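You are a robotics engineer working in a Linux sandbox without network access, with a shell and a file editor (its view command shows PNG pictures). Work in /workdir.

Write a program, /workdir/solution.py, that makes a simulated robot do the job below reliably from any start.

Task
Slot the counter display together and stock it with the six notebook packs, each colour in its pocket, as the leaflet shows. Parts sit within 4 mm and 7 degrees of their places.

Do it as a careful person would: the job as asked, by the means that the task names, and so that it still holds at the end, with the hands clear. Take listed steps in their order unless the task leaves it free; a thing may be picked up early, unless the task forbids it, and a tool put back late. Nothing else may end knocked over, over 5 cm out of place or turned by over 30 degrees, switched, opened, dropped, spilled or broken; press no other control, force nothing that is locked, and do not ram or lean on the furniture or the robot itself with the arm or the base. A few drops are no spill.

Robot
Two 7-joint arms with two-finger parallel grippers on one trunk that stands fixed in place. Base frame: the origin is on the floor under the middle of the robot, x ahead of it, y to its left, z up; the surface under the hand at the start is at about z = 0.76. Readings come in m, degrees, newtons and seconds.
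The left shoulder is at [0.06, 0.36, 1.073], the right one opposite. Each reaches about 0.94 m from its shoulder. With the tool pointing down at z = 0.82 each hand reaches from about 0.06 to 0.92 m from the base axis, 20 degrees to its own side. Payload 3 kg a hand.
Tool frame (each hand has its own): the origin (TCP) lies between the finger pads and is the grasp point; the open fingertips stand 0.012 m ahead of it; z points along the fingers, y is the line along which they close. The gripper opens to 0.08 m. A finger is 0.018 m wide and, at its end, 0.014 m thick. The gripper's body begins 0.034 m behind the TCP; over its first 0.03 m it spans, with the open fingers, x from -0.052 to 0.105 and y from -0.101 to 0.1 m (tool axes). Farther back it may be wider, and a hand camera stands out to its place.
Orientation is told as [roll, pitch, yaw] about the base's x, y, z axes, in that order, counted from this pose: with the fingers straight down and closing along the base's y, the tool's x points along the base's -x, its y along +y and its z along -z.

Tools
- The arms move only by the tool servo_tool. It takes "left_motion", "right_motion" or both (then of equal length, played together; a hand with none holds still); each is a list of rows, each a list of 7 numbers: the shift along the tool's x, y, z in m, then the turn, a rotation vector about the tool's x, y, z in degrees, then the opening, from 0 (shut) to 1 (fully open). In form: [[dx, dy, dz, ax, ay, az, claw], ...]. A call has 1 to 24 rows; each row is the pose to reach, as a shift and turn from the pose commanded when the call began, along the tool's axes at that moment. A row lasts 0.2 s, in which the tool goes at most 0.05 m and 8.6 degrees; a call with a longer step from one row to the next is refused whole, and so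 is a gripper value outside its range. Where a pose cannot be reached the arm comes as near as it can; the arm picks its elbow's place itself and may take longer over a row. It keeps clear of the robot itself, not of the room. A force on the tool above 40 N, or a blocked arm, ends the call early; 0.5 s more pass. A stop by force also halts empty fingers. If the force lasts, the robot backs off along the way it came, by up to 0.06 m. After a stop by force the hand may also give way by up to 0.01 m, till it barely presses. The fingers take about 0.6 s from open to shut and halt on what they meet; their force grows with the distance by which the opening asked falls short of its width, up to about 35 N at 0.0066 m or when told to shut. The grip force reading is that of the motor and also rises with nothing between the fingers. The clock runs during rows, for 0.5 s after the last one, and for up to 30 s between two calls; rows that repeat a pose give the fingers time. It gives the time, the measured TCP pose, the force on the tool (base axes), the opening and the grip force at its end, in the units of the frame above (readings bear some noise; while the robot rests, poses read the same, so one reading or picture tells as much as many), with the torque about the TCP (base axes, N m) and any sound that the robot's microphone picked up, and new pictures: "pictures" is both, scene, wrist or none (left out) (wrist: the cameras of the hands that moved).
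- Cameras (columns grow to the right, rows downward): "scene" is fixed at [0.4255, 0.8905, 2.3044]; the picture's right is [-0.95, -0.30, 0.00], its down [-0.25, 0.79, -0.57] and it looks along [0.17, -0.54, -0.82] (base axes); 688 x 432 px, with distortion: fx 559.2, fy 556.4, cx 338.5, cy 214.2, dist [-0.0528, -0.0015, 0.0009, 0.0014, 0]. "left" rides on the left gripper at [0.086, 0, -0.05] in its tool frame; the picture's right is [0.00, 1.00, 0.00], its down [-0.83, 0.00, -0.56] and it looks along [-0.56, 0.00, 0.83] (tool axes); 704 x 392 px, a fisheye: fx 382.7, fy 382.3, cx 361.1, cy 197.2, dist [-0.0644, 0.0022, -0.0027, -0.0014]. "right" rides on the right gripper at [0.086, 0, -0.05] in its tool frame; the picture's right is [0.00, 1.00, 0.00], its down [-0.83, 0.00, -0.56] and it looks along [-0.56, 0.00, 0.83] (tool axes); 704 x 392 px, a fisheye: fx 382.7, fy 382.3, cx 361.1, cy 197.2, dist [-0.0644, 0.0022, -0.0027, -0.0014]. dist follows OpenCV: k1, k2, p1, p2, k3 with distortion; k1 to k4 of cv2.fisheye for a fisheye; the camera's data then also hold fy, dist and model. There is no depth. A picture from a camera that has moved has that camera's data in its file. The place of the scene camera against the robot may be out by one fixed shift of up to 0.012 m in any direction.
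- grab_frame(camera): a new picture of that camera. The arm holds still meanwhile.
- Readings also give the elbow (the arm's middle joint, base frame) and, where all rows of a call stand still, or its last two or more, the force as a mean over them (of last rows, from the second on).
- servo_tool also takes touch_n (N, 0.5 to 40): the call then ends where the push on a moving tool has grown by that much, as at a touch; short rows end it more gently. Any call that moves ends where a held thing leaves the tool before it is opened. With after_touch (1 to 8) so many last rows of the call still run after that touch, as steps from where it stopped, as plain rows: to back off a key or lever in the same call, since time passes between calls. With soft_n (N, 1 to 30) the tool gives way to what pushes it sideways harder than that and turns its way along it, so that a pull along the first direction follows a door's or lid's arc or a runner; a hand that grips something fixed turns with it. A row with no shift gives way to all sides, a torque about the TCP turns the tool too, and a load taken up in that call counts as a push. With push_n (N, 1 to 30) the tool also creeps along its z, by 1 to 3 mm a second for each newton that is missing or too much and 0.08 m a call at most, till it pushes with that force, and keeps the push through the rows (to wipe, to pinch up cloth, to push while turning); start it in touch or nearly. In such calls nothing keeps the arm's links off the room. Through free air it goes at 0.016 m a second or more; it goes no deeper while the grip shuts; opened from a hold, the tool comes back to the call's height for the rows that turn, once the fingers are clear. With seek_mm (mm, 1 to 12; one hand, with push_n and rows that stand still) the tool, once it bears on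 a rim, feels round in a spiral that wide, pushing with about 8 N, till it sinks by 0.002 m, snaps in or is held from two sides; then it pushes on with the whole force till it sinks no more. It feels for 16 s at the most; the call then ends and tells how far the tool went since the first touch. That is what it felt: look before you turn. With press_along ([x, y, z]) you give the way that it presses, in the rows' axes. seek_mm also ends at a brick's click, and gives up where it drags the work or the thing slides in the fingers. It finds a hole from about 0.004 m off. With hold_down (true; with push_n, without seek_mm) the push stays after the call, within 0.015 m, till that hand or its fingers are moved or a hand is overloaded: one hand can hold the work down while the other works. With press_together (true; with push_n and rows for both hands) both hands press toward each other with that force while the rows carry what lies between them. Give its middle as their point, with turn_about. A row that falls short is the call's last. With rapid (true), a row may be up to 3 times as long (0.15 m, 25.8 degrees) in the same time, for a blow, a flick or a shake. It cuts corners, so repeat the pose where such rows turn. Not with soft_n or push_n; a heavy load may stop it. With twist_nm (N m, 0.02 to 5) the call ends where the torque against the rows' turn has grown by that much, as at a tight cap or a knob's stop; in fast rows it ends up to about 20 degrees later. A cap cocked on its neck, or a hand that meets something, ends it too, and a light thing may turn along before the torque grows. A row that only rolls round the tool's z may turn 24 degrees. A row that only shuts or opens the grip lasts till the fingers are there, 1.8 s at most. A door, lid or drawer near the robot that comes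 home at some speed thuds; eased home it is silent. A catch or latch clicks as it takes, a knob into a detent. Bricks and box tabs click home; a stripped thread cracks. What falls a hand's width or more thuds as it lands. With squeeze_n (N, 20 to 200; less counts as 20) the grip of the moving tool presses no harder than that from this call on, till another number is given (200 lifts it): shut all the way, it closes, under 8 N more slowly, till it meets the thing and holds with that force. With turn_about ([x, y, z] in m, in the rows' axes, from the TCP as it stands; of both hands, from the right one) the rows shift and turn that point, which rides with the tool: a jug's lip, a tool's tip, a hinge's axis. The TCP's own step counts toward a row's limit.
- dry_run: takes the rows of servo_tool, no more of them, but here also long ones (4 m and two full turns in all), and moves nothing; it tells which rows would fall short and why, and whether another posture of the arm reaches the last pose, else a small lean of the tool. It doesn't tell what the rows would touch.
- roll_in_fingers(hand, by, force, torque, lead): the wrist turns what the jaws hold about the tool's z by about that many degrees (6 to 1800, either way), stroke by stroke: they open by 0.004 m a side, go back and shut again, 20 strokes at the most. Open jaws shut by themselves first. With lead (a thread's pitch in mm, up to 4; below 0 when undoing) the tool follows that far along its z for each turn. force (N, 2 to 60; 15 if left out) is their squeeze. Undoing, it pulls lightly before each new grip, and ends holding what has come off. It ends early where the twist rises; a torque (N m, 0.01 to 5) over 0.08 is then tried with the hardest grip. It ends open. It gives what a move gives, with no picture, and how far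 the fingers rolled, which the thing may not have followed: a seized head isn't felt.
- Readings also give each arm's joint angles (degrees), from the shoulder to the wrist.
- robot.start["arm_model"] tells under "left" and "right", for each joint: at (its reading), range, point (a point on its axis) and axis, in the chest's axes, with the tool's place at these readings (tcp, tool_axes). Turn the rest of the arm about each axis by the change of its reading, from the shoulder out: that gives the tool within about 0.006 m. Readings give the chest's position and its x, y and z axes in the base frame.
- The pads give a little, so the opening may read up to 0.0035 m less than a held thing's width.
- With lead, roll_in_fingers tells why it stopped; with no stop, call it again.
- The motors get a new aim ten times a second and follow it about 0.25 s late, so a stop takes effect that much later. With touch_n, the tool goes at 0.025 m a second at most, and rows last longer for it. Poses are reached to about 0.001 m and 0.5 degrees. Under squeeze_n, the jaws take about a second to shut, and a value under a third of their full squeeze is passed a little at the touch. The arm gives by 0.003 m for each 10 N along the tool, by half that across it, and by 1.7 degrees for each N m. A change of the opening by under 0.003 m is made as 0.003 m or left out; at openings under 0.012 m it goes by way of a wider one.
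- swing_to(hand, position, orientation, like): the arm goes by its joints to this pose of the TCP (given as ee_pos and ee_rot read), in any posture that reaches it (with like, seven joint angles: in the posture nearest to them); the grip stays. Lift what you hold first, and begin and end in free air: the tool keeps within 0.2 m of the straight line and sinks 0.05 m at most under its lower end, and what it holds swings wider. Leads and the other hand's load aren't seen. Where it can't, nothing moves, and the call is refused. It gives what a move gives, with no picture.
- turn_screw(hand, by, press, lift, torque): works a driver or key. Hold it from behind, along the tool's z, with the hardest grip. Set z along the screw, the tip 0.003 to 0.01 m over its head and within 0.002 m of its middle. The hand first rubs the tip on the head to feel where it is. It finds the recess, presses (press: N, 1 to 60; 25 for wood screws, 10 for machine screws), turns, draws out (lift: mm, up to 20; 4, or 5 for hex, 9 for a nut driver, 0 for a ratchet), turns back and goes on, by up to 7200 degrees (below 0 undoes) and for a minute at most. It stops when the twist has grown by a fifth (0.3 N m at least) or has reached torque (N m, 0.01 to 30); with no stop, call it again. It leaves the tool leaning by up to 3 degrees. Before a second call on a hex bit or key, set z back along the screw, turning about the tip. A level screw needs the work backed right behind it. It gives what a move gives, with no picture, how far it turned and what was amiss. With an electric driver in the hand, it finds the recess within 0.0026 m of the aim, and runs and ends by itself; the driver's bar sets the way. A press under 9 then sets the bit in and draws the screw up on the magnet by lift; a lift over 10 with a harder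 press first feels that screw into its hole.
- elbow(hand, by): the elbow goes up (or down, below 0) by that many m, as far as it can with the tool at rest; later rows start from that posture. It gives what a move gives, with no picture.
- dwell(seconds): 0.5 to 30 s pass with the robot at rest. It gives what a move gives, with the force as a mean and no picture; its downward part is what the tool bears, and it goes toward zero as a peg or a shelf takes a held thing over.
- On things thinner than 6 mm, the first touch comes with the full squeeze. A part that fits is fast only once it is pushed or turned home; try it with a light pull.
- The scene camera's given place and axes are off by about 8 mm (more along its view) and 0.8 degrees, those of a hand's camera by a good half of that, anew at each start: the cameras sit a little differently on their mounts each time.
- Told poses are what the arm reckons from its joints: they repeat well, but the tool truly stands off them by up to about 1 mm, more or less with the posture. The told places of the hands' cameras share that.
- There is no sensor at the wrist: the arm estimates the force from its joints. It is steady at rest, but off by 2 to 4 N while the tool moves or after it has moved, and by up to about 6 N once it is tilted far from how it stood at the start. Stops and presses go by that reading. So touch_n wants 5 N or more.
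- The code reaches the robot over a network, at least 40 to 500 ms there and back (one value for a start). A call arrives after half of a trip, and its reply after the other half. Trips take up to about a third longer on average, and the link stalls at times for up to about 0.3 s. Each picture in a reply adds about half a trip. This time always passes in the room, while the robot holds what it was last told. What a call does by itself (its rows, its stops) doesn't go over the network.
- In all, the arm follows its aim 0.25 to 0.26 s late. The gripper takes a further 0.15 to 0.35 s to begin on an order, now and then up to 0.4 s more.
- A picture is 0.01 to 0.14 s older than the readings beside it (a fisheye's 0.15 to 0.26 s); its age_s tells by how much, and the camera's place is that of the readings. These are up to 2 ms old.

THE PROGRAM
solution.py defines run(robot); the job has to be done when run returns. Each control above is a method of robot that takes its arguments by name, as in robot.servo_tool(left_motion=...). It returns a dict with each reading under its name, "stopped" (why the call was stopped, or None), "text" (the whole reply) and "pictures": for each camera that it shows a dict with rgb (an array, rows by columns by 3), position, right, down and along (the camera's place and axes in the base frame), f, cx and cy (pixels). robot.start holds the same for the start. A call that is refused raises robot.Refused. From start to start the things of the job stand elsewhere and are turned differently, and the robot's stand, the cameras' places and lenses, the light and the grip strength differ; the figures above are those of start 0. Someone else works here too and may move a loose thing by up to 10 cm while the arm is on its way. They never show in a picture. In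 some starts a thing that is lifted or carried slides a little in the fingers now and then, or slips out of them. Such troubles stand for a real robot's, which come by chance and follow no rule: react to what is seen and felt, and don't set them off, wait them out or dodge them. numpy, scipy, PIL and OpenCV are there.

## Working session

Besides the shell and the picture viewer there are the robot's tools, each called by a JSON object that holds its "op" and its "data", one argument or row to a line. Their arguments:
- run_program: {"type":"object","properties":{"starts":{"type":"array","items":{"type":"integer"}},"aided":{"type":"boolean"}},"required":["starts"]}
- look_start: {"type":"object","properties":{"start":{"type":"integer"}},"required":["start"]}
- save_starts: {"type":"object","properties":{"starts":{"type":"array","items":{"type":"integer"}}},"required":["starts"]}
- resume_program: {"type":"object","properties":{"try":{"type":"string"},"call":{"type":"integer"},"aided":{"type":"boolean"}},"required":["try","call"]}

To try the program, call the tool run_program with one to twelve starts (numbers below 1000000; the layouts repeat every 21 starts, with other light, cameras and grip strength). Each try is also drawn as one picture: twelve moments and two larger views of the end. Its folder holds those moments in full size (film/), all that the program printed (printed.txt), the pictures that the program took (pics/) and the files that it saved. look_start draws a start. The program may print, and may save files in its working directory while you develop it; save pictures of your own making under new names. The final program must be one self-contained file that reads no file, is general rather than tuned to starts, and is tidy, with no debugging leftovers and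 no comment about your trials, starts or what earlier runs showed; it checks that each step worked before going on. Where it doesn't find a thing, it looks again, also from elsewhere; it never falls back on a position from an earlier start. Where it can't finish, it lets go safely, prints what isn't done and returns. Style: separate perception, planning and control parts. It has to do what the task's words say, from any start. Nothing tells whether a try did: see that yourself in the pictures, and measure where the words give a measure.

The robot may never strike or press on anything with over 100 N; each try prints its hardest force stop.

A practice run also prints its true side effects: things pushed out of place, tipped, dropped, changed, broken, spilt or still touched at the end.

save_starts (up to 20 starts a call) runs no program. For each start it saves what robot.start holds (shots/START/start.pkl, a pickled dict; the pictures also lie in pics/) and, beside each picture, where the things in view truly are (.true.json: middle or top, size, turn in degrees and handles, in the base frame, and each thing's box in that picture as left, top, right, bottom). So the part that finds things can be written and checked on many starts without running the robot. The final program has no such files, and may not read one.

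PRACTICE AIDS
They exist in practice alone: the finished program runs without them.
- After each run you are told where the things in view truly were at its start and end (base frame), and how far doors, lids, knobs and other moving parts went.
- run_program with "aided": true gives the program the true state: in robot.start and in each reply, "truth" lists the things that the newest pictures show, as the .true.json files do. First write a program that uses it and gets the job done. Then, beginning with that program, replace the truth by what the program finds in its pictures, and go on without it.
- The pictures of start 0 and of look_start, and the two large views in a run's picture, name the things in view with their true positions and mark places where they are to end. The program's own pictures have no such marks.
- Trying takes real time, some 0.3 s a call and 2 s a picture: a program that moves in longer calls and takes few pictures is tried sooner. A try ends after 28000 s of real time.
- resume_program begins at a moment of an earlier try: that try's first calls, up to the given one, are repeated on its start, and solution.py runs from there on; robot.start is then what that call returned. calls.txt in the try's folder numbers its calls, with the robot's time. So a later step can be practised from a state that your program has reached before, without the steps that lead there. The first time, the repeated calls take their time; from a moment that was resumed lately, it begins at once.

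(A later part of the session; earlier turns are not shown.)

```bash
cd /workdir; cat src/c_planning.py src/d_control.py
```

```text
# ======================================================================================
# PLANNING
# ======================================================================================

DOWN = np.diag([-1.0, 1.0, -1.0, 1.0])          # the tool with its fingers straight down
SIDE = {"left": 1, "right": -1}
OTHER = {"left": "right", "right": "left"}
SHOULDER = {hand: np.array([0.06, 0.36 * SIDE[hand], 1.073]) for hand in HANDS}
UPPER_ARM, FOREARM, FOREARM_KINK, WRIST_OFFSET, WRIST_TO_TCP = 0.3266, 0.3928, 12.0, 0.088, 0.207
LONGEST_STRETCH, SHORTEST_STRETCH = 0.711, 0.24
TWIST_MIDDLE, TWIST_SPAN = -45.0, 157.0         # of the last joint
CAMERA_IN_TOOL, CAMERA_DIP = np.array([0.086, 0, -0.05]), 56.0


def tool_pose(position, yaw=0.0, pitch=0.0):
    return pose(position, yaw, pitch) @ DOWN


def backed_off(tool, distance):
    return tool @ pose((0, 0, -distance))


def wrist(hand, tool):
    """The wrist's distance from the shoulder and the last joint's angle, with the elbow up."""
    axis = tool[:3, 2]
    forearm = flange = tool[:3, 3] - WRIST_TO_TCP * axis - SHOULDER[hand]
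    for _ in range(2):
        out = unit(forearm - (forearm @ axis) * axis)
        centre = flange - WRIST_OFFSET * out
        length = np.linalg.norm(centre)
        cosine = (length ** 2 + FOREARM ** 2 - UPPER_ARM ** 2) / (2 * length * FOREARM)
        droop = np.arccos(min(cosine, 1.0)) + np.radians(FOREARM_KINK)
        under = unit(centre * centre[2] / length ** 2 - EZ)
        forearm = centre / length * np.cos(droop) + under * np.sin(droop)
    twist = SIDE[hand] * np.degrees(np.arctan2(-out @ tool[:3, 1], -out @ tool[:3, 0]))
    return length, TWIST_MIDDLE + wrap(twist - TWIST_MIDDLE)


def reaches(hand, tool):
    length, twist = wrist(hand, tool)
    return SHORTEST_STRETCH <= length <= LONGEST_STRETCH and abs(twist - TWIST_MIDDLE) <= TWIST_SPAN


def within_reach(hand, tool):
    """The pose, drawn toward the shoulder as far as the arm's length demands."""
    for _ in range(6):
        excess = wrist(hand, tool)[0] - LONGEST_STRETCH
        if excess <= 0:
            break
        tool = pose(unit((SHOULDER[hand] - tool[:3, 3]) * (1, 1, 0)) * (excess + 0.0003)) @ tool
    return tool


def leg(hand, start, end, step=0.04, turn=7.5):
    """Poses along a straight line, with the tool turning the way round that the wrist can go."""
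    def coordinates(tool):
        tilt = unit(np.cross(-EZ, tool[:3, 2])) * np.degrees(np.arccos(np.clip(-tool[2, 2], -1, 1)))
        out = tool[:3, 3] - SHOULDER[hand]
        middle = np.degrees(np.arctan2(out[1], out[0])) + TWIST_MIDDLE * SIDE[hand]
        yaw = yaw_of(step_pose([0, 0, 0, *-tilt]) @ tool @ DOWN)
        return np.r_[tool[:3, 3], tilt[:2], middle + wrap(yaw - middle)]

    first, change = coordinates(start), coordinates(end) - coordinates(start)
    if gap_between(start, end)[1] < 10:
        change[5] = wrap(change[5])
    count = int(max(np.linalg.norm(change[:3]) / step, np.linalg.norm(change[3:]) / turn)) + 1
    return [step_pose([*values[:5], 0]) @ pose(yaw=values[5]) @ DOWN
            for values in (first + change * (i + 1) / count for i in range(count))]


def box_gaps(first, second, poses):
    """For each pose of the first boxes in the frame of the second, a lower bound of their
    distance, from the axes that may separate them. Boxes come as (lows, highs)."""
    turns = poses[:, :3, :3]
    own, eye = turns.transpose(0, 2, 1), np.broadcast_to(np.eye(3), turns.shape)
    mixed = np.cross(eye[:, :, None], own[:, None] + (1e-7, 2e-7, 3e-7)).reshape(-1, 9, 3)
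    axes = np.concatenate([eye, own, unit(mixed)], axis=1)
    middles = (first[0] + first[1]) / 2 @ own + poses[:, None, :3, 3]
    at_first = axes @ middles.transpose(0, 2, 1)
    half_first = np.abs(axes @ turns) @ (first[1] - first[0]).T / 2
    at_second, half_second = axes @ (second[0] + second[1]).T / 2, np.abs(axes) @ (second[1] - second[0]).T / 2
    gaps = np.abs(at_first[..., None] - at_second[:, :, None]) - half_first[..., None] - half_second[:, :, None]
    return gaps.max(1).min((1, 2))


def clearance(movers, poses, scene, most=0.06):
    """For each pose, the room between the scene and the bodies that ride in that pose's frame."""
    poses = np.reshape(poses, (-1, 4, 4))
    room = np.full(len(poses), most)
    for mover, body in itertools.product(movers, scene):
        relative = inverse(body.pose) @ poses @ mover.pose
        middles = relative[:, :3, :3] @ mover.shape.middle + relative[:, :3, 3]
        outside = np.maximum(np.abs(middles - body.shape.middle) - body.shape.size / 2, 0)
        near = np.linalg.norm(outside, axis=1) - np.linalg.norm(mover.shape.size) / 2 < room
        if near.any():
            gaps = box_gaps((mover.shape.lows, mover.shape.highs), (body.shape.lows, body.shape.highs),
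                            relative[near])
            room[near] = np.minimum(room[near], gaps)
    return room


def hand_movers(opening, load=None, grip=None):
    """The bodies that ride with a tool: the hand, and what it holds."""
    movers = hand_bodies(np.eye(4), opening)
    return movers + [Body(load.kind, inverse(grip))] if load else movers


def route(hand, start, goal, movers, scene):
    """Up, across and down, at the lowest height that leaves enough room."""
    floor = max(start[2, 3], goal[2, 3])
    wanted = min(0.035, 0.9 * clearance(movers, goal, scene)[0])
    best = None
    for height in np.arange(floor, max(1.33, floor + 0.01), 0.025):
        corners = [start, *(within_reach(hand, raised(end, height - end[2, 3])) for end in (start, goal)), goal]
        pairs = [pair for pair in zip(corners, corners[1:])]
        up, across, down = (clearance(movers, leg(hand, *pair, 0.012, 4), scene).min() for pair in pairs)
        room = min(across, wanted) + 3 * min(up, down, 0)
        if best is None or room > best[0] + 0.002:
            best = room, min(across, up, down), pairs
        if room >= wanted:
            break
    _, room, pairs = best
    path = [tool for pair in pairs if max(gap_between(*pair)) > 1e-4 for tool in leg(hand, *pair)]
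    return [within_reach(hand, tool) for tool in path[:-1]] + [goal], room


def lift_for(movers, tool, scene, room):
    """How far the tool has to be raised till its bodies have that much room."""
    lifts = np.arange(0, 0.3, 0.001)
    enough = clearance(movers, [raised(tool, lift) for lift in lifts], scene, room + 0.001) >= room
    return lifts[np.argmax(enough)]


class Grasp:
    """A way to take a part: the hand, and the tool's pose in the part's frame."""

    def __init__(self, hand, grip, cost):
        self.hand, self.grip, self.cost = hand, grip, cost


def both_ways(*values):
    return sorted({sign * value for value in values for sign in (-1, 1)})


# For each kind of part: places along its top edge, depths of the fingertips under that edge,
# and turns of the tool about its closing line.
RISER_DEPTH = 0.013
GRIPS = {
    "panel": ((NOTCH_AT[-1],), (0.024,), (0,)),
    **dict.fromkeys([*BOARD_HEIGHT, "header"], (both_ways(0, 0.035, 0.05, 0.058, 0.068), (0.024, 0.018, 0.012), (0,))),
    **dict.fromkeys(["low riser", "tall riser"], (both_ways(0, 0.015, 0.03), (RISER_DEPTH,), both_ways(0, 20))),
    "pack": (both_ways(0, 0.012, 0.024, 0.034), (0.0175,), both_ways(0, 15, 30)),
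    "post": ((0,), (0.024,), both_ways(*range(0, 70, 6))),
}


def width_of(part):
    return 0.029 if part.kind == "pack" else part.shape.size[1]


def gape_for(part):
    """How far the fingers open round a part."""
    return width_of(part) + 0.011


def grasps(part):
    for hand, along, depth, pitch, yaw in itertools.product(HANDS, *GRIPS[part.kind], (0, 180)):
        grip = tool_pose((along, 0, part.shape.size[2] - depth + FINGER_TIP)) @ pose(pitch=pitch, yaw=yaw)
        camera = apply(grip, CAMERA_IN_TOOL)
        if part.kind == "post":
            poor_view = camera[2] < grip[2, 3] + 0.045
        else:
            poor_view = camera[0] * along < 0
        yield Grasp(hand, grip, 20 * abs(along) - 100 * depth + abs(pitch) / 20 + 2 * poor_view)


def turns_of(part):
    """The turns that leave a part looking the same."""
    return [pose(yaw=yaw) for yaw in ((0, 180) if "riser" in part.kind else (0,))]


def cost_of(grasp):
    return np.inf if grasp is None else grasp.cost


def in_reach(grasp, place):
    """Whether the hand can hold the part there, and a little above."""
    return all(reaches(grasp.hand, raised(place @ grasp.grip, lift)) for lift in (0, 0.035))


def plan_grasp(part, scene, goal=None, goal_scene=(), least=0.002):
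    """The best grasp that has reach and room both where the part is and at its goal."""
    others = [body for body in scene if body is not part]
    places = [part.pose] if goal is None else [part.pose, goal]
    options = [grasp for grasp in grasps(part) if all(in_reach(grasp, place) for place in places)]
    for grasp in options:
        grasp.cost += sum(3 * max(0, wrist(grasp.hand, place @ grasp.grip)[0] - 0.5) for place in places)
    best = None
    for grasp in sorted(options, key=lambda option: option.cost):
        if best and grasp.cost >= best.cost:
            break
        approach = [backed_off(part.pose @ grasp.grip, back) for back in (0, 0.015, 0.03)]
        rooms = [clearance(hand_movers(gape_for(part)), approach, others).min()]
        if goal is not None:
            rooms.append(clearance(hand_movers(gape_for(part)), goal @ grasp.grip, goal_scene)[0])
        grasp.cost += sum(200 * max(0, 0.01 - room) for room in rooms)
        if min(rooms) >= least and (best is None or grasp.cost < best.cost):
            best = grasp
    return best


def looking_pose(target, bearing, distance, dip=CAMERA_DIP, tilt=0.0):
    """The tool's pose whose camera sees the target from that far, along that bearing and dip."""
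    tool = tool_pose((0, 0, 0), bearing, -tilt)
    ray = pose(yaw=bearing, pitch=dip)[:3, 0]
    return pose(target - distance * ray - apply(tool, CAMERA_IN_TOOL)) @ tool


def plan_lookout(hand, target, bearings, scene, keep_off=(), distances=(0.24, 0.28, 0.32, 0.36, 0.4, 0.45),
                 slants=((45, 0), (35, 12), (60, 0))):
    """Where an empty hand can stand to see the target: near to it, and along a liked bearing."""
    options = itertools.product(enumerate(bearings), enumerate(distances), enumerate(slants))
    movers = hand_movers(FULL_OPENING)
    for (_, bearing), (_, distance), (_, slant) in sorted(options, key=lambda o: sum(rank for rank, _ in o)):
        tool = looking_pose(target, bearing, distance, *slant)
        if (reaches(hand, tool) and tool[2, 3] > TABLE_Z + 0.06 and clearance(movers, tool, scene)[0] >= 0.03
                and clearance(movers, tool, keep_off, 0.08)[0] >= 0.07):
            return tool
    return None


TABLE_FRONT = 0.39                              # no thing is set down nearer than this
SITE_X, SITE_YAW = 0.53, -90.0


def plan_site(plinth, scene):
    """Where the display is to be built: facing the robot, in reach of both hands, clear of the racks."""
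    sites = [pose((SITE_X, y, TABLE_Z), SITE_YAW) for y in np.arange(-0.12, 0.121, 0.01)]
    deep = Body("plinth", pose((0, 0.05, 0)), Shape().block(*plinth.shape.size[:2] + (0, 0.1), PLINTH_TOP))
    room = clearance([deep], sites, scene, 0.06)
    return sites[int(np.argmax(room - 0.2 * np.abs([site[1, 3] for site in sites])))]


def plan_slide(plinth, site, scene):
    """The plinth's poses on its way to the site; it turns as soon as it has room to."""
    start, turn = plinth.pose, wrap(yaw_of(site) - yaw_of(plinth.pose))
    options = []
    for early in (0.0, 0.4, 0.7, 1.0):
        shift = site[:3, 3] - start[:3, 3]
        corners = [(start[:3, 3], 0), (start[:3, 3] + early * shift, 0), (site[:3, 3], turn)]
        path = [start]
        for (here, first), (there, last) in zip(corners, corners[1:]):
            count = int(np.ceil(max(np.linalg.norm(there - here) / 0.012, abs(last - first) / 4)))
            path += [pose(here + (there - here) * share, yaw_of(start) + first + (last - first) * share)
                     for share in np.arange(1, count + 1) / count]
        options.append((clearance([Body("plinth", np.eye(4))], path[2:] or path, scene, 0.02).min(), path))
    return max(options, key=lambda option: round(option[0], 3))[1]


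PRESS_POINTS = [(x * 0.118, y * 0.08, PLINTH_TOP + FINGER_TIP)
                for x, y in itertools.product((-1, 0, 1), repeat=2) if x or y]


def plan_stroke(slide, scene):
    """Fingertips on the plinth's top take it along its way as far as they can: both hands, or one
    that pulls at its leading rim while there is no room for two. Returns each hand's poses."""
    movers = hand_movers(0.0)

    def runs(hand, points, places):
        for point, yaw in itertools.product(points, (-90, -45, 0, -135)):
            tools = [tool_pose(apply(place, point), yaw * SIDE[hand]) for place in places]
            tools = list(itertools.takewhile(lambda tool: reaches(hand, tool), tools))
            if tools:
                yield tools[:np.argmin(np.r_[clearance(movers, tools, scene, 0.01) >= 0.008, False])]

    options = []
    for left, right in itertools.product(*(runs(hand, PRESS_POINTS, slide) for hand in HANDS)):
        pairs = list(zip(left, right))
        if len(pairs) >= min(4, len(slide)):
            apart = np.array([a[:3, 3] - b[:3, 3] for a, b in pairs])
            free = clearance(movers, [inverse(b) @ a for a, b in pairs], movers, 0.08) >= 0.07
            count = np.argmin(np.r_[free & (apart[:, 1] > 0.7 * np.abs(apart[:, 0])), False])
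            if count >= min(4, len(slide)):
                options.append((count * np.linalg.norm(apart[0]), {"left": left[:count], "right": right[:count]}))
    if not options:
        shift = slide[-1][:3, 3] - slide[0][:3, 3]
        heading = unit(shift @ slide[0][:3, :3])
        point = heading / np.max(np.abs(heading[:2]) / PRESS_POINTS[-1][:2]) + PRESS_POINTS[-1][2] * EZ
        places = [pose(shift * share) @ slide[0] for share in np.linspace(0, 0.8, 16)]
        options = [(len(run) - wrist(hand, run[0])[0], {hand: run})
                   for hand in HANDS for run in runs(hand, [point], places) if len(run) > 3]
    return max(options, key=lambda option: option[0])[1] if options else None


def plan_nudge(riser, scene):
    """A riser that has no room for the hand round it is drawn along its length by a fingertip on
    its top, till it has. Returns the hand, its first pose and the shift."""
    others, shape = [body for body in scene if body is not riser], [Body(riser.kind, np.eye(4))]
    top = apply(riser.pose, (0, 0, riser.shape.size[2] + FINGER_TIP))
    for distance in sorted(both_ways(*np.arange(0.02, 0.25, 0.02)), key=abs):
        shifts = [pose(riser.pose[:3, 0] * distance * share) for share in np.linspace(0.1, 1, 10)]
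        moved = Body(riser.kind, shifts[-1] @ riser.pose)
        if (moved.middle[0] < TABLE_FRONT or clearance(shape, [s @ riser.pose for s in shifts], others).min() < 0.008
                or plan_grasp(moved, others, least=0.008) is None):
            continue
        for hand, tilt, yaw in itertools.product(sorted(HANDS, key=lambda h: -SIDE[h] * top[1]), (0, 15), range(0, 360, 30)):
            tool = tool_pose(top, yaw, 0) @ pose(pitch=-tilt)
            path = [tool, *(shift @ tool for shift in shifts)]
            if all(reaches(hand, step) for step in path) and clearance(hand_movers(0), path, others).min() >= 0.008:
                return hand, tool, shifts[-1][:3, 3]
    return None


def table_spots(near, span):
    """Places on the strip of table in front of the racks, the nearest first."""
    spots = [pose((x, y, TABLE_Z), yaw) for x in np.arange(TABLE_FRONT, 0.57, 0.025) for y in np.arange(*span, 0.025)
             for yaw in (0, 90) if yaw or x > 0.41]
    return sorted(spots, key=lambda spot: np.linalg.norm(spot[:3, 3] - near))


STAND_PULL, STAND_TURN = 0.04, 20.0             # well short of putting it out of place


def plan_pull(rack, scene):
    """Where a rack is to be drawn so that its parts come within reach. The post stand, which
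    stays there, is drawn only a little and turned to face the arm."""
    base = rack[0]
    origin, yaw = base.pose[:3, 3], yaw_of(base.pose)
    if base.kind == "post stand":
        way = unit((SHOULDER["left" if origin[1] > 0 else "right"] - origin) * (1, 1, 0))
        turn = np.clip(wrap(np.degrees(np.arctan2(way[1], way[0])) + 90 - yaw, 180), -STAND_TURN, STAND_TURN)
        goals = [pose(origin + way * STAND_PULL * share, yaw + turn) for share in (1, 0.75, 0.5, 0.25, 0)]
    else:
        goals = [base.pose @ pose((0, -pull, 0)) for pull in np.arange(0.025, 0.2, 0.01)]
        goals = [goal for goal in goals if all_in_reach(rack, pose((0.008, 0, 0)) @ goal)]
    return next((goal for goal in goals if clearance([Body(base.kind, np.eye(4))], goal, scene)[0] >= 0.008), None)


def all_in_reach(rack, place):
    """Whether the rack's parts could be taken from straight above, were it at that place."""
    motion = place @ inverse(rack[0].pose)
    return all(any(grasp.grip[2, 2] < -0.99 and in_reach(grasp, motion @ part.pose) for grasp in grasps(part))
               for part in rack[1:])


# ======================================================================================
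# CONTROL
# ======================================================================================

class Trouble(Exception):
    """A step did not go as planned."""


class Arms:
    """Moves the arms through poses of the base frame, and keeps their latest readings."""

    ROWS = 22

    def __init__(self, robot):
        self.robot, self.state = robot, robot.start
        self.aim = {hand: self.tool(hand) for hand in HANDS}
        self.claw = {hand: min(1.0, self.opening(hand) / FULL_OPENING) for hand in HANDS}

    def tool(self, hand):
        roll, pitch, yaw = self.state[f"{hand}_ee_rot"]
        return pose(self.state[f"{hand}_ee_pos"], yaw, pitch, roll) @ DOWN

    def opening(self, hand):
        return self.state[f"{hand}_gripper_width"]

    def force(self, hand):
        return np.array(self.state[f"{hand}_contact_force"])

    def picture(self, hand):
        return self.robot.grab_frame(camera=hand)["pictures"][hand]

    def follow(self, paths, **options):
        """Takes each hand through its poses, one row each. Returns why it stopped early, if so."""
        for first in range(0, max(map(len, paths.values())), self.ROWS):
            pieces = {hand: path[first:first + self.ROWS] for hand, path in paths.items()}
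            motions = {f"{hand}_motion": [[*pose_step(inverse(self.aim[hand]) @ tool).tolist(), self.claw[hand]]
                                          for tool in piece] for hand, piece in pieces.items()}
            self.state = self.robot.servo_tool(**motions, **options)
            for hand, piece in pieces.items():
                self.aim[hand] = self.tool(hand) if self.state["stopped"] else piece[-1]
            if self.state["stopped"]:
                return self.state["stopped"]
        return None

    def travel(self, hand, path):
        """A move through free air."""
        stopped = self.follow({hand: path})
        distance, angle = gap_between(self.tool(hand), path[-1])
        if not stopped and (distance > 0.002 or angle > 1):
            stopped = self.follow({hand: path[-1:] * 2})
            distance, angle = gap_between(self.tool(hand), path[-1])
        if stopped or distance > 0.008 or angle > 3:
            self.aim[hand] = self.tool(hand)
            raise Trouble(f"the {hand} hand did not arrive: {stopped or 'it fell short'}")
        self.aim[hand] = blend(self.aim[hand], self.tool(hand), 0.3)

    def straight(self, hand, goal, step=0.03):
        self.travel(hand, leg(hand, self.aim[hand], goal, step))

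    def settle(self, hand, goal, point, tolerance=0.0003):
        """Goes to the pose, then trims it till a point of the tool's frame reads as in place."""
        self.straight(hand, goal, 0.015)
        for _ in range(3):
            miss = apply(goal, point) - apply(self.tool(hand), point)
            if np.linalg.norm(miss) < tolerance:
                break
            self.follow({hand: [pose(0.8 * miss) @ self.aim[hand]] * 2})

    def probe(self, hand, shifts, newtons=8.0):
        """Moves through shifts from the present aim till the tool touches. Tells whether it did."""
        stopped = self.follow({hand: [pose(shift) @ self.aim[hand] for shift in shifts]}, touch_n=newtons)
        return stopped is not None

    def set_opening(self, hand, width):
        claw = float(np.clip(width / FULL_OPENING, 0, 1))
        if claw != self.claw[hand]:
            self.claw[hand] = claw
            self.follow({hand: [self.aim[hand]] * 2})
```

```bash
cd /workdir; cat src/e_job.py
```

```text
# ======================================================================================
# JOB
# ======================================================================================

REST = {hand: tool_pose((0.38, 0.42 * SIDE[hand], 1.06)) for hand in HANDS}
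SURVEYS = (
    (("left", (0.4, 0.22, 1.12), 0, 0), ("left", (0.6, 0.25, 1.12), 0, 0),
     ("right", (0.4, -0.2, 1.12), 0, 0), ("right", (0.62, -0.2, 1.13), -25, 0),
     ("right", (0.74, -0.4, 1.13), 10, -10)),
    (("left", (0.42, 0.45, 1.15), -50, 0), ("left", (0.66, 0.3, 1.15), -90, 0),
     ("left", (0.42, 0.15, 1.15), 30, 0), ("right", (0.42, -0.15, 1.15), -30, 0),
     ("right", (0.45, -0.5, 1.15), 40, 0), ("right", (0.72, -0.2, 1.15), -40, -10)),
)
GOOD_FIT = 0.5


class Table:
    """What stands where, as far as the pictures have shown. A group is a thing on the table,
    followed by the parts that it holds."""

    def __init__(self):
        self.mounts = {hand: np.eye(4) for hand in HANDS}
        self.display = loaded("plinth")
        self.racks = [loaded("board rack", BOARD_RACK), loaded("pack rack", PACK_RACK),
                      loaded("post stand", POST_STAND)]
        self.loose = []

    @property
    def groups(self):
        return [self.display, *self.racks, *self.loose]

    def scene(self, without=()):
        return [body for group in self.groups for body in group if body not in without]

    def group_of(self, body):
        return next(group for group in self.groups if body in group)

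    def remove(self, body):
        self.group_of(body).remove(body)
        self.loose = [group for group in self.loose if group]

    def read(self, views):
        """Finds the whole kit. Returns the name of something that it could not find, if any."""
        scene = []
        for group in [self.display, *self.racks]:
            find(views, group, scene)
            scene += group
            if support(views, group, scene) < 0.7 * GOOD_FIT:
                return group[0].kind
        self.loose = []
        self.calibrate(views, self.groups)
        wanted = ["low riser", "tall riser"] * 2
        while wanted:
            riser = find_loose(views, set(wanted), self.scene())
            if riser is None:
                return wanted[0]
            wanted.remove(riser.kind)
            self.loose.append([riser])
        self.calibrate(views, self.groups)
        packs = self.racks[1][1:]
        for pack, colour in zip(packs, pack_colours(views, packs, self.scene())):
            pack.name = f"{colour} pack"
        return None

    def calibrate(self, views, groups):
        """Finds how each camera truly sits on its hand, from its views of things of known shape."""
        mounts = {hand: Freedom([view for view in views if view.hand == hand], [0.002] * 3 + [0.5] * 3)
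                  for hand in HANDS}
        for view in views:
            view.pose = view.told @ self.mounts[view.hand]
        refine(views, [body for group in groups for body in group], self.scene(),
               [*mounts.values(), *map(on_table, groups), *unsteady(views)], (6, 4, 2.5, 2))
        for hand, freedom in mounts.items():
            self.mounts[hand] = self.mounts[hand] @ step_pose(freedom.moved)

    def confirm(self, views, group, span=0.012, held=()):
        """Looks for a group near where it was. Tells whether it is there."""
        before, scene = group[0].pose, [*self.scene(), *held]
        level = pose((*before[:2, 3], TABLE_Z), yaw_of(before))
        place_bodies(group, level)
        search(views, group, scene, level, [span, span, 0, 0, 0, 300 * span], budget=1500)
        refine(views, group, scene, [on_table(group), *unsteady(views)])
        if support(views, group, scene) >= GOOD_FIT:
            return True
        place_bodies(group, level)
        return False

    def find_again(self, views, group):
        """Looks far and wide for a group that is no longer where it was."""
        before, others = group[0].pose, self.scene(without=group)
        starts = [before @ pose((x, y, 0), yaw) for x, y, yaw in
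                  itertools.product((-0.08, 0, 0.08), (-0.08, 0, 0.08), (-30, 0, 30))]
        for look in (lambda: hunt(views, group, others, starts, 0.04, 15), lambda: find(views, group, others)):
            look()
            if support(views, group, self.scene()) >= GOOD_FIT:
                return True
            place_bodies(group, before)
        return False

    def measure_part(self, views, part, span=0.004):
        """Fits one part on its own, beside the group that it stands in."""
        scene, frame = self.scene(), part.pose
        search(views, [part], scene, frame, [span, span / 2, span, 0, 0, 0], budget=1500)
        refine(views, [part], scene, [Freedom([part], [0.002, 0.001, 0.001, 1, 0.5, 0.5], part.pose)])
        return support(views, [part], scene) >= 0.7 * GOOD_FIT

    def measure_held(self, views, part, tool, span):
        """Fits a held part and the display at once; the first view is that of the holding hand."""
        scene = [*self.scene(), part]
        search(views, [part], scene, tool, [span, 0, span, 0, 1000 * span, 0])
        refine(views, [*self.display, part], scene,
               [Freedom([part], [0.003, 0.0003, 0.003, 0.4, 3, 0.4], tool),
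                Freedom(self.display, [0.002, 0.002, 0.001, 0.15, 0.15, 0.5], self.display[0].pose),
                *unsteady(views[1:], 0.001, 0.3)])
        return support(views, [part], scene) >= 0.8 * GOOD_FIT


def leaflet():
    """The leaflet's steps: the name of each part, and its place on the plinth."""
    steps = [("panel", panel_place(x)) for x in SLOT_X]
    steps += [(kind, board_place(kind)) for kind in BOARD_HEIGHT]
    steps += [(kind, pocket_place(row, side)) for row, kind in ((1, "low riser"), (2, "tall riser"))
              for side in (0, 1)]
    steps += [(f"{colour} pack", pocket_place(row, side, POCKET_FLOOR[row]))
              for row, colours in enumerate(POCKETS) for side, colour in enumerate(colours)]
    return steps + [("post", post_place(x)) for x in HOLE_X] + [("header", HEADER_PLACE)]


class Job:
    def __init__(self, robot):
        self.arms, self.table = Arms(robot), Table()
        self.held = {}                  # hand: (part, the tool's pose in the part's frame)
        self.steps = leaflet()
        self.site, self.homes = None, {}

    # ---- Moving and looking

    def view(self, hand):
        arms = self.arms
        return View(arms.picture(hand), hand, self.table.mounts[hand],
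                    {h: arms.tool(h) for h in HANDS}, {h: arms.opening(h) for h in HANDS})

    def movers(self, hand):
        return hand_movers(self.arms.opening(hand), *self.held.get(hand, ()))

    def hand_at(self, hand, tool=None):
        bodies = self.movers(hand)
        move_bodies(bodies, self.arms.aim[hand] if tool is None else tool)
        return bodies

    def go(self, hand, goal, first_right=True):
        """Takes a hand and its load along a free route; an idle hand in the way goes to rest first."""
        other, start = OTHER[hand], self.arms.aim[hand]
        path, room = route(hand, start, goal, self.movers(hand), self.table.scene())
        if room < -0.002:
            raise Trouble(f"there is no free way for the {hand} hand")
        if first_right and other not in self.held and goal is not REST[hand]:
            if clearance(self.movers(hand), path, self.hand_at(other), 0.08).min() < 0.065:
                self.go(other, REST[other])
        self.arms.travel(hand, path)

    def look_from(self, hand, tool):
        self.arms.set_opening(hand, FULL_OPENING)
        self.go(hand, tool)
        return self.view(hand)

    def look_at(self, hand, target, bearings, **options):
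        """A view of the target by an empty hand, whose bearings count toward the other side."""
        keep_off = self.hand_at(OTHER[hand]) if OTHER[hand] in self.held else []
        tool = plan_lookout(hand, target, [-SIDE[hand] * bearing for bearing in bearings],
                            self.table.scene(), keep_off, **options)
        if tool is None:
            raise Trouble(f"the {hand} hand finds no place to look from")
        return self.look_from(hand, tool)

    def survey(self):
        views = []
        for hand in HANDS:
            self.arms.straight(hand, raised(self.arms.aim[hand], 1.12 - self.arms.aim[hand][2, 3]))
        for stations in SURVEYS:
            for hand in HANDS:
                self.arms.straight(OTHER[hand], raised(REST[OTHER[hand]], 0.06), 0.045)
                for _, position, yaw, pitch in (station for station in stations if station[0] == hand):
                    self.arms.straight(hand, tool_pose(position, yaw, pitch), 0.045)
                    views.append(self.view(hand))
            missing = self.table.read(views)
            if missing is None:
                return
        raise Trouble(f"the {missing} was not found")

    def locate(self, group, views, span=0.012):
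        """Makes sure of a group's place from these views, or else from further ones."""
        held = [body for hand in self.held for body in self.hand_at(hand)[2:]]
        if self.table.confirm(views, group, span, held):
            return
        target = group[0].middle
        hands = sorted((hand for hand in HANDS if hand not in self.held), key=lambda h: -SIDE[h] * target[1])
        views = []
        for bearings in ((0, 30), (60, 90), (-40, -20)):
            views.append(self.look_at(hands[0], target, bearings, distances=(0.42, 0.48, 0.55), slants=((58, 0), (45, 0))))
            if self.table.find_again(views, group):
                return
        raise Trouble(f"the {group[0].name} is lost")

    # ---- Taking and putting down

    def take(self, part, plan):
        """Grips a part. The plan gives the grasp for the part's present place."""
        group = self.table.group_of(part)
        for _ in range(6):
            grasp = plan()
            if grasp is None:
                raise Trouble(f"the {part.name} cannot be gripped where it is")
            hand, before = grasp.hand, part.pose
            above = within_reach(hand, backed_off(part.pose @ grasp.grip, 0.065))
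            views = [self.look_from(hand, above)]
            self.locate(group, views)
            if gap_between(before, part.pose)[0] > 0.008 or gap_between(before, part.pose)[1] > 5:
                continue
            if part is not group[0] and not self.table.measure_part(views, part):
                raise Trouble(f"the {part.name} is not in its rack")
            if self.close_on(part, grasp):
                return hand
        raise Trouble(f"the {part.name} could not be gripped")

    def close_on(self, part, grasp):
        arms, hand, tool, width = self.arms, grasp.hand, part.pose @ grasp.grip, width_of(part)
        arms.set_opening(hand, gape_for(part))
        arms.straight(hand, within_reach(hand, backed_off(tool, 0.035)))
        stopped = arms.follow({hand: leg(hand, arms.aim[hand], tool, 0.005)}, touch_n=8)
        if not stopped:
            arms.settle(hand, tool, np.zeros(3), 0.0006)
            arms.set_opening(hand, 0)
            if -0.004 < arms.opening(hand) - width < 0.003 and arms.opening(hand) > 0.002:
                self.held[hand] = part, grasp.grip
                return True
            arms.set_opening(hand, gape_for(part))
        arms.straight(hand, within_reach(hand, backed_off(tool, 0.04)))
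        return False

    def lift_out(self, hand):
        part, grip = self.held[hand]
        self.table.remove(part)
        up = (self.arms.aim[hand] @ inverse(grip))[:3, 2]
        self.arms.straight(hand, pose(0.035 * up) @ self.arms.aim[hand], 0.008)

    def let_go(self, hand):
        part, grip = self.held.pop(hand)
        self.arms.set_opening(hand, gape_for(part))
        away = raised(backed_off(self.arms.aim[hand], 0.035), 0.01)
        self.arms.straight(hand, within_reach(hand, away), 0.012)

    def lower(self, hand, distance, newtons=8.0):
        """Goes down that far, gently at first and at last. Returns how much of the way is left."""
        start = self.arms.tool(hand)[2, 3]
        depths = np.linspace(0, distance, int(np.ceil(distance / 0.0012)) + 1)[1:]
        if len(depths) > 20:
            depths = np.r_[depths[:7], np.linspace(depths[7], depths[-8], 8), depths[-7:]]
        self.arms.probe(hand, [-depth * EZ for depth in depths], newtons)
        return distance - (start - self.arms.tool(hand)[2, 3])

    # ---- Making room

    def frame_at_site(self):
        return [Body("plinth", self.site), *(Body(kind, self.site @ place) for kind, place in self.steps
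                                             if kind == "panel" or kind in BOARD_HEIGHT),
                *self.table.display[1:]]

    def clear_away(self, zone):
        """Sets aside the risers that stand in the zone, or where they could not be gripped later."""
        table, frame, goals = self.table, self.frame_at_site(), {}

        def fine(riser, others, room):
            place = next(place for name, place in self.steps if name == riser.kind)
            pocket = raised(self.site @ place, self.drop_height(riser))
            return (clearance([Body(riser.kind, np.eye(4))], riser.pose, zone)[0] >= room
                    and any(plan_grasp(riser, others + frame, pocket @ turn, frame) for turn in turns_of(riser)))

        def plan(riser):
            others = table.scene(without=[riser])
            low, high = sorted(rack[0].pose[1, 3] for rack in table.racks[:2])
            for spot in table_spots(riser.pose[:3, 3], (low - 0.08, high + 0.2)):
                if (clearance([Body(riser.kind, np.eye(4))], spot, others + frame)[0] >= 0.05
                        and fine(Body(riser.kind, spot), others, 0.05)):
                    options = [(plan_grasp(riser, others, spot @ turn, others), spot @ turn) for turn in turns_of(riser)]
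                    options = [option for option in options if option[0]]
                    if options:
                        grasp, goals[riser] = min(options, key=lambda option: option[0].cost)
                        return grasp
            return None

        for _ in range(12):
            risers = [riser for riser, in table.loose
                      if not fine(riser, table.scene(without=[riser, *table.display]), 0.02)]
            if not risers:
                return
            free = [riser for riser in risers if plan_grasp(riser, table.scene())]
            if not free:
                self.nudge(risers[0])
                continue
            riser = max(free, key=lambda body: body.middle[2])
            hand = self.take(riser, lambda: plan(riser))
            self.lift_out(hand)
            self.go(hand, raised(goals[riser] @ self.held[hand][1], 0.015))
            self.lower(hand, 0.017)
            riser.pose = goals[riser]
            table.loose.append([riser])
            self.let_go(hand)
        raise Trouble("the risers could not be set aside")

    def nudge(self, riser):
        plan = plan_nudge(riser, self.table.scene())
        if plan is None:
            raise Trouble(f"the {riser.name} is hemmed in")
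        hand, tool, shift = plan
        before, group = riser.pose, self.table.group_of(riser)
        self.locate(group, [self.look_from(hand, raised(tool, 0.06))])
        if gap_between(before, riser.pose)[0] < 0.005:
            self.arms.set_opening(hand, 0)
            self.arms.straight(hand, raised(tool, 0.008))
            self.lower(hand, 0.011, 6)
            pressed = raised(self.arms.aim[hand], -0.001)
            self.arms.follow({hand: [pressed, *leg(hand, pressed, pose(shift) @ pressed, 0.01)]})
            riser.pose = pose(shift) @ riser.pose
            self.arms.straight(hand, raised(self.arms.aim[hand], 0.07))
            self.arms.set_opening(hand, FULL_OPENING)
            self.locate(group, [self.view(hand)], 0.025)

    def bring_plinth(self):
        """Slides the plinth to where both hands reach all of it, and turns it to face the robot."""
        table, plinth = self.table, self.table.display[0]
        racks = [body for rack in table.racks for body in rack]
        self.site = plan_site(plinth, racks)
        for _ in range(12):
            distance, angle = gap_between(plinth.pose, self.site)
            if distance < 0.015 and angle < 4:
                return
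            slide = plan_slide(plinth, self.site, racks)
            self.clear_away([Body("plinth", place) for place in slide[::2] + slide[-1:]])
            stroke = plan_stroke(slide, table.scene(without=[plinth]))
            if stroke is None:
                break
            self.drag_plinth(stroke, slide)
        raise Trouble("the plinth could not be brought within reach")

    def drag_plinth(self, stroke, slide):
        arms, plinth = self.arms, self.table.display[0]
        self.go("right", REST["right"])
        for hand in HANDS:
            arms.set_opening(hand, 0)
            self.go(hand, raised(stroke[hand][0], 0.04) if hand in stroke else REST[hand], False)
        self.locate(self.table.display, [self.view(hand) for hand in stroke])
        if gap_between(plinth.pose, slide[0])[0] > 0.008:
            return
        press = {hand: [raised(tool, -0.0045) for tool in tools] for hand, tools in stroke.items()}
        down = {hand: [raised(tools[0], lift) for lift in (0.03, 0.015, 0.007, 0.004, 0.002, 0)]
                for hand, tools in press.items()}
        if not arms.follow(down) and all(arms.force(hand)[2] > 5 for hand in stroke):
            arms.follow(press)
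            hand, tools = next(iter(stroke.items()))
            plinth.pose = (slide[len(tools) - 1] if len(stroke) > 1
                           else pose(tools[-1][:3, 3] - tools[0][:3, 3]) @ plinth.pose)
        arms.follow({hand: [raised(arms.aim[hand], lift) for lift in (0.01, 0.04, 0.07, 0.1)] for hand in stroke})
        self.locate(self.table.display, [self.view(hand) for hand in stroke], 0.04)

    def calibrate(self):
        plinth, views = self.table.display[0], []
        for hand in HANDS:
            for bearing, distance in ((0, 0.24), (85, 0.3), (160, 0.24), (60, 0.2)):
                views.append(self.look_at(hand, plinth.middle, (bearing, bearing - 20, bearing + 20),
                                          distances=distance + np.array([0, 0.04, 0.08, 0.14]), slants=((60, 0),)))
        self.locate(self.table.display, views)
        self.table.calibrate(views, [self.table.display])

    def slide_rack(self, rack, goal):
        """Slides a rack over the table by the foremost part in it."""
        table = self.table
        self.clear_away([Body(rack[0].kind, goal)])
        handle = min(rack[1:], key=lambda part: part.middle[0])
        hand = self.take(handle, lambda: plan_grasp(handle, table.scene(), goal @ inverse(rack[0].pose) @ handle.pose,
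                                                    table.scene(without=rack)))
        motion = goal @ inverse(rack[0].pose)
        self.arms.follow({hand: leg(hand, self.arms.aim[hand], motion @ self.arms.aim[hand], 0.005, 2)})
        move_bodies(rack, motion)
        self.let_go(hand)

    def pull_rack(self, rack):
        goal = plan_pull(rack, self.table.scene(without=[*rack, *(riser for riser, in self.table.loose)]))
        if goal is not None:
            self.homes.setdefault(rack[0], rack[0].pose)
            self.slide_rack(rack, goal)

    def return_racks(self):
        """A rack that was drawn far goes back as soon as its far parts are out."""
        for rack in self.table.racks:
            home = self.homes.get(rack[0])
            if home is not None and rack[0].kind != "post stand" and rack[1:] and all_in_reach(rack, home):
                if gap_between(rack[0].pose, home)[0] > 0.03:
                    self.slide_rack(rack, home)

    # ---- Fitting a part

    def drop_height(self, part):
        """Fingers do not fit into a pocket, so a riser is let go from the pocket's mouth."""
        if "riser" not in part.kind:
            return 0.0
        wall = BOARD_HEIGHT["high board" if part.kind == "low riser" else "tall board"]
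        return wall - part.shape.size[2] + RISER_DEPTH + 0.003

    def fetch(self, name, place):
        """Takes the handiest part of that name. Returns the hand and the place, turned to suit it."""
        table, places = self.table, {}

        def plan(part):
            options = [(plan_grasp(part, table.scene(), raised(table.display[0].pose @ place @ turn, self.drop_height(part)),
                                   table.scene(without=[part])), place @ turn) for turn in turns_of(part)]
            grasp, places[part] = min(options, key=lambda option: cost_of(option[0]))
            return grasp

        def choose():
            parts = [part for part in table.scene(without=table.display) if part.name == name]
            return min(parts, key=lambda part: (name != "panel" and cost_of(plan(part)), part.middle[0]))

        part = choose()
        group = table.group_of(part)
        if name == "post":
            too_far = group[0] not in self.homes and max(cost_of(plan(post)) for post in group[1:]) > 0.5
        else:
            too_far = part is not group[0] and not any(in_reach(grasp, part.pose) for grasp in grasps(part))
        if too_far:
            self.pull_rack(group)
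        elif part is group[0] and plan(part) is None:
            self.clear_away([])
        part = choose()
        hand = self.take(part, lambda: plan(part))
        self.lift_out(hand)
        return hand, places[part]

    def watch(self, hand, target, kind):
        """The other hand's view of the place where the part goes in."""
        bearings = {"panel": (70, 55, 85), "post": (100, 115, 85)}.get(kind, (45, 30, 60))
        return self.look_at(OTHER[hand], target, bearings)

    def align(self, hand, place, lift, span, watcher=None):
        """Measures the held part against the display, then brings it that high over its place.
        Returns by how much its foot was off."""
        part, grip = self.held[hand]
        views = [self.view(hand), watcher or self.view(OTHER[hand])]
        tool = self.arms.tool(hand)
        part.pose = tool @ inverse(grip)
        self.locate(self.table.display, views, 0.004)
        if not self.table.measure_held(views, part, tool, span):
            raise Trouble(f"the {part.name} is not to be seen in the fingers")
        grip = inverse(part.pose) @ tool
        self.held[hand] = part, grip
        goal = self.table.display[0].pose @ raised(place, lift)
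        foot = np.outer((-0.5, 0.5), part.shape.size * EX)
        miss = np.abs(apply(goal, foot) - apply(part.pose, foot))[:, :2].max()
        self.arms.settle(hand, goal @ grip, apply(inverse(grip), foot[1]))
        return miss

    def insert(self, hand, place):
        table, arms = self.table, self.arms
        part, grip = self.held[hand]
        plinth, drop = table.display[0], self.drop_height(part)
        if part.kind == "panel":
            corner = pose((0.07, 0, 0))
            entering = place @ corner @ pose(pitch=2.5) @ inverse(corner)
        else:
            entering = place
        body = [Body(part.kind, np.eye(4))]
        high = max(drop, lift_for(body, plinth.pose @ entering, table.display, 0.014)) + 0.02
        low = max(drop, lift_for(body, plinth.pose @ entering, table.display, 0.004))
        self.go(hand, plinth.pose @ raised(entering, high) @ grip)
        watcher = self.watch(hand, apply(plinth.pose @ raised(entering, low), (0, 0, 0.02)), part.kind)
        self.align(hand, entering, low + 0.002, 0.012, watcher)
        for attempt in range(6):
            for _ in range(3):
                if self.align(hand, entering, low, 0.003) < 0.0012:
                    break
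            if drop:
                left = self.lower(hand, low - drop) if low > drop else 0
            elif part.kind == "panel":
                left = self.slot_in(hand, entering, place, low)
            else:
                left = self.lower(hand, low + 0.002) - 0.002
            if left < 0.002:
                return
            arms.straight(hand, raised(arms.aim[hand], low - drop - left), 0.01)
        raise Trouble(f"the {part.name} does not go in")

    def slot_in(self, hand, entering, place, lift):
        """A panel's back corner finds the slot first; then its foot follows and is levelled."""
        arms, display = self.arms, self.table.display[0].pose
        grip = self.held[hand][1]
        deep = SLOT_DEPTH - 0.012
        left = self.lower(hand, lift - deep, 6)
        for width in (0.002, 0.0035):
            if left > 0.003:
                across = display[:3, 0] * width
                sweep = [across * share - 0.0013 * EZ for share in np.sin(np.linspace(0, 2 * np.pi, 17))]
                arms.follow({hand: [pose(shift) @ arms.aim[hand] for shift in sweep]})
                left = self.lower(hand, left, 6)
        if left > 0.003:
            return left + deep
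        level = arms.aim[hand] @ inverse(entering @ grip) @ place @ grip
        arms.follow({hand: leg(hand, arms.aim[hand], level, 0.002, 0.8)})
        return self.lower(hand, deep + left + 0.002) - 0.002

    def check(self, hand, part, place):
        """Measures where the part has come to stand on the display."""
        table = self.table
        part.pose = table.display[0].pose @ place
        table.display.append(part)
        self.arms.set_opening(hand, FULL_OPENING)
        views = [self.view(hand), self.view(OTHER[hand])]
        self.locate(table.display, views, 0.004)
        seen = table.measure_part(views, part, 0.008)
        middle = pose(part.shape.middle)
        distance, angle = gap_between(table.display[0].pose @ place @ middle, part.pose @ middle)
        if not seen or distance > 0.003 or angle > 4:
            raise Trouble(f"the {part.name} does not sit in its place")

    def fit(self, name, place):
        hand, place = self.fetch(name, place)
        part = self.held[hand][0]
        self.insert(hand, place)
        self.let_go(hand)
        self.check(hand, part, place)
        self.return_racks()

    def stages(self):
        yield self.survey
        yield self.bring_plinth
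        yield self.calibrate
        for name, place in leaflet():
            yield lambda: (self.fit(name, place), self.steps.pop(0))


def run(robot):
    job = Job(robot)
    for stage in job.stages():
        stage()
    for hand in HANDS:
        job.go(hand, REST[hand])
```

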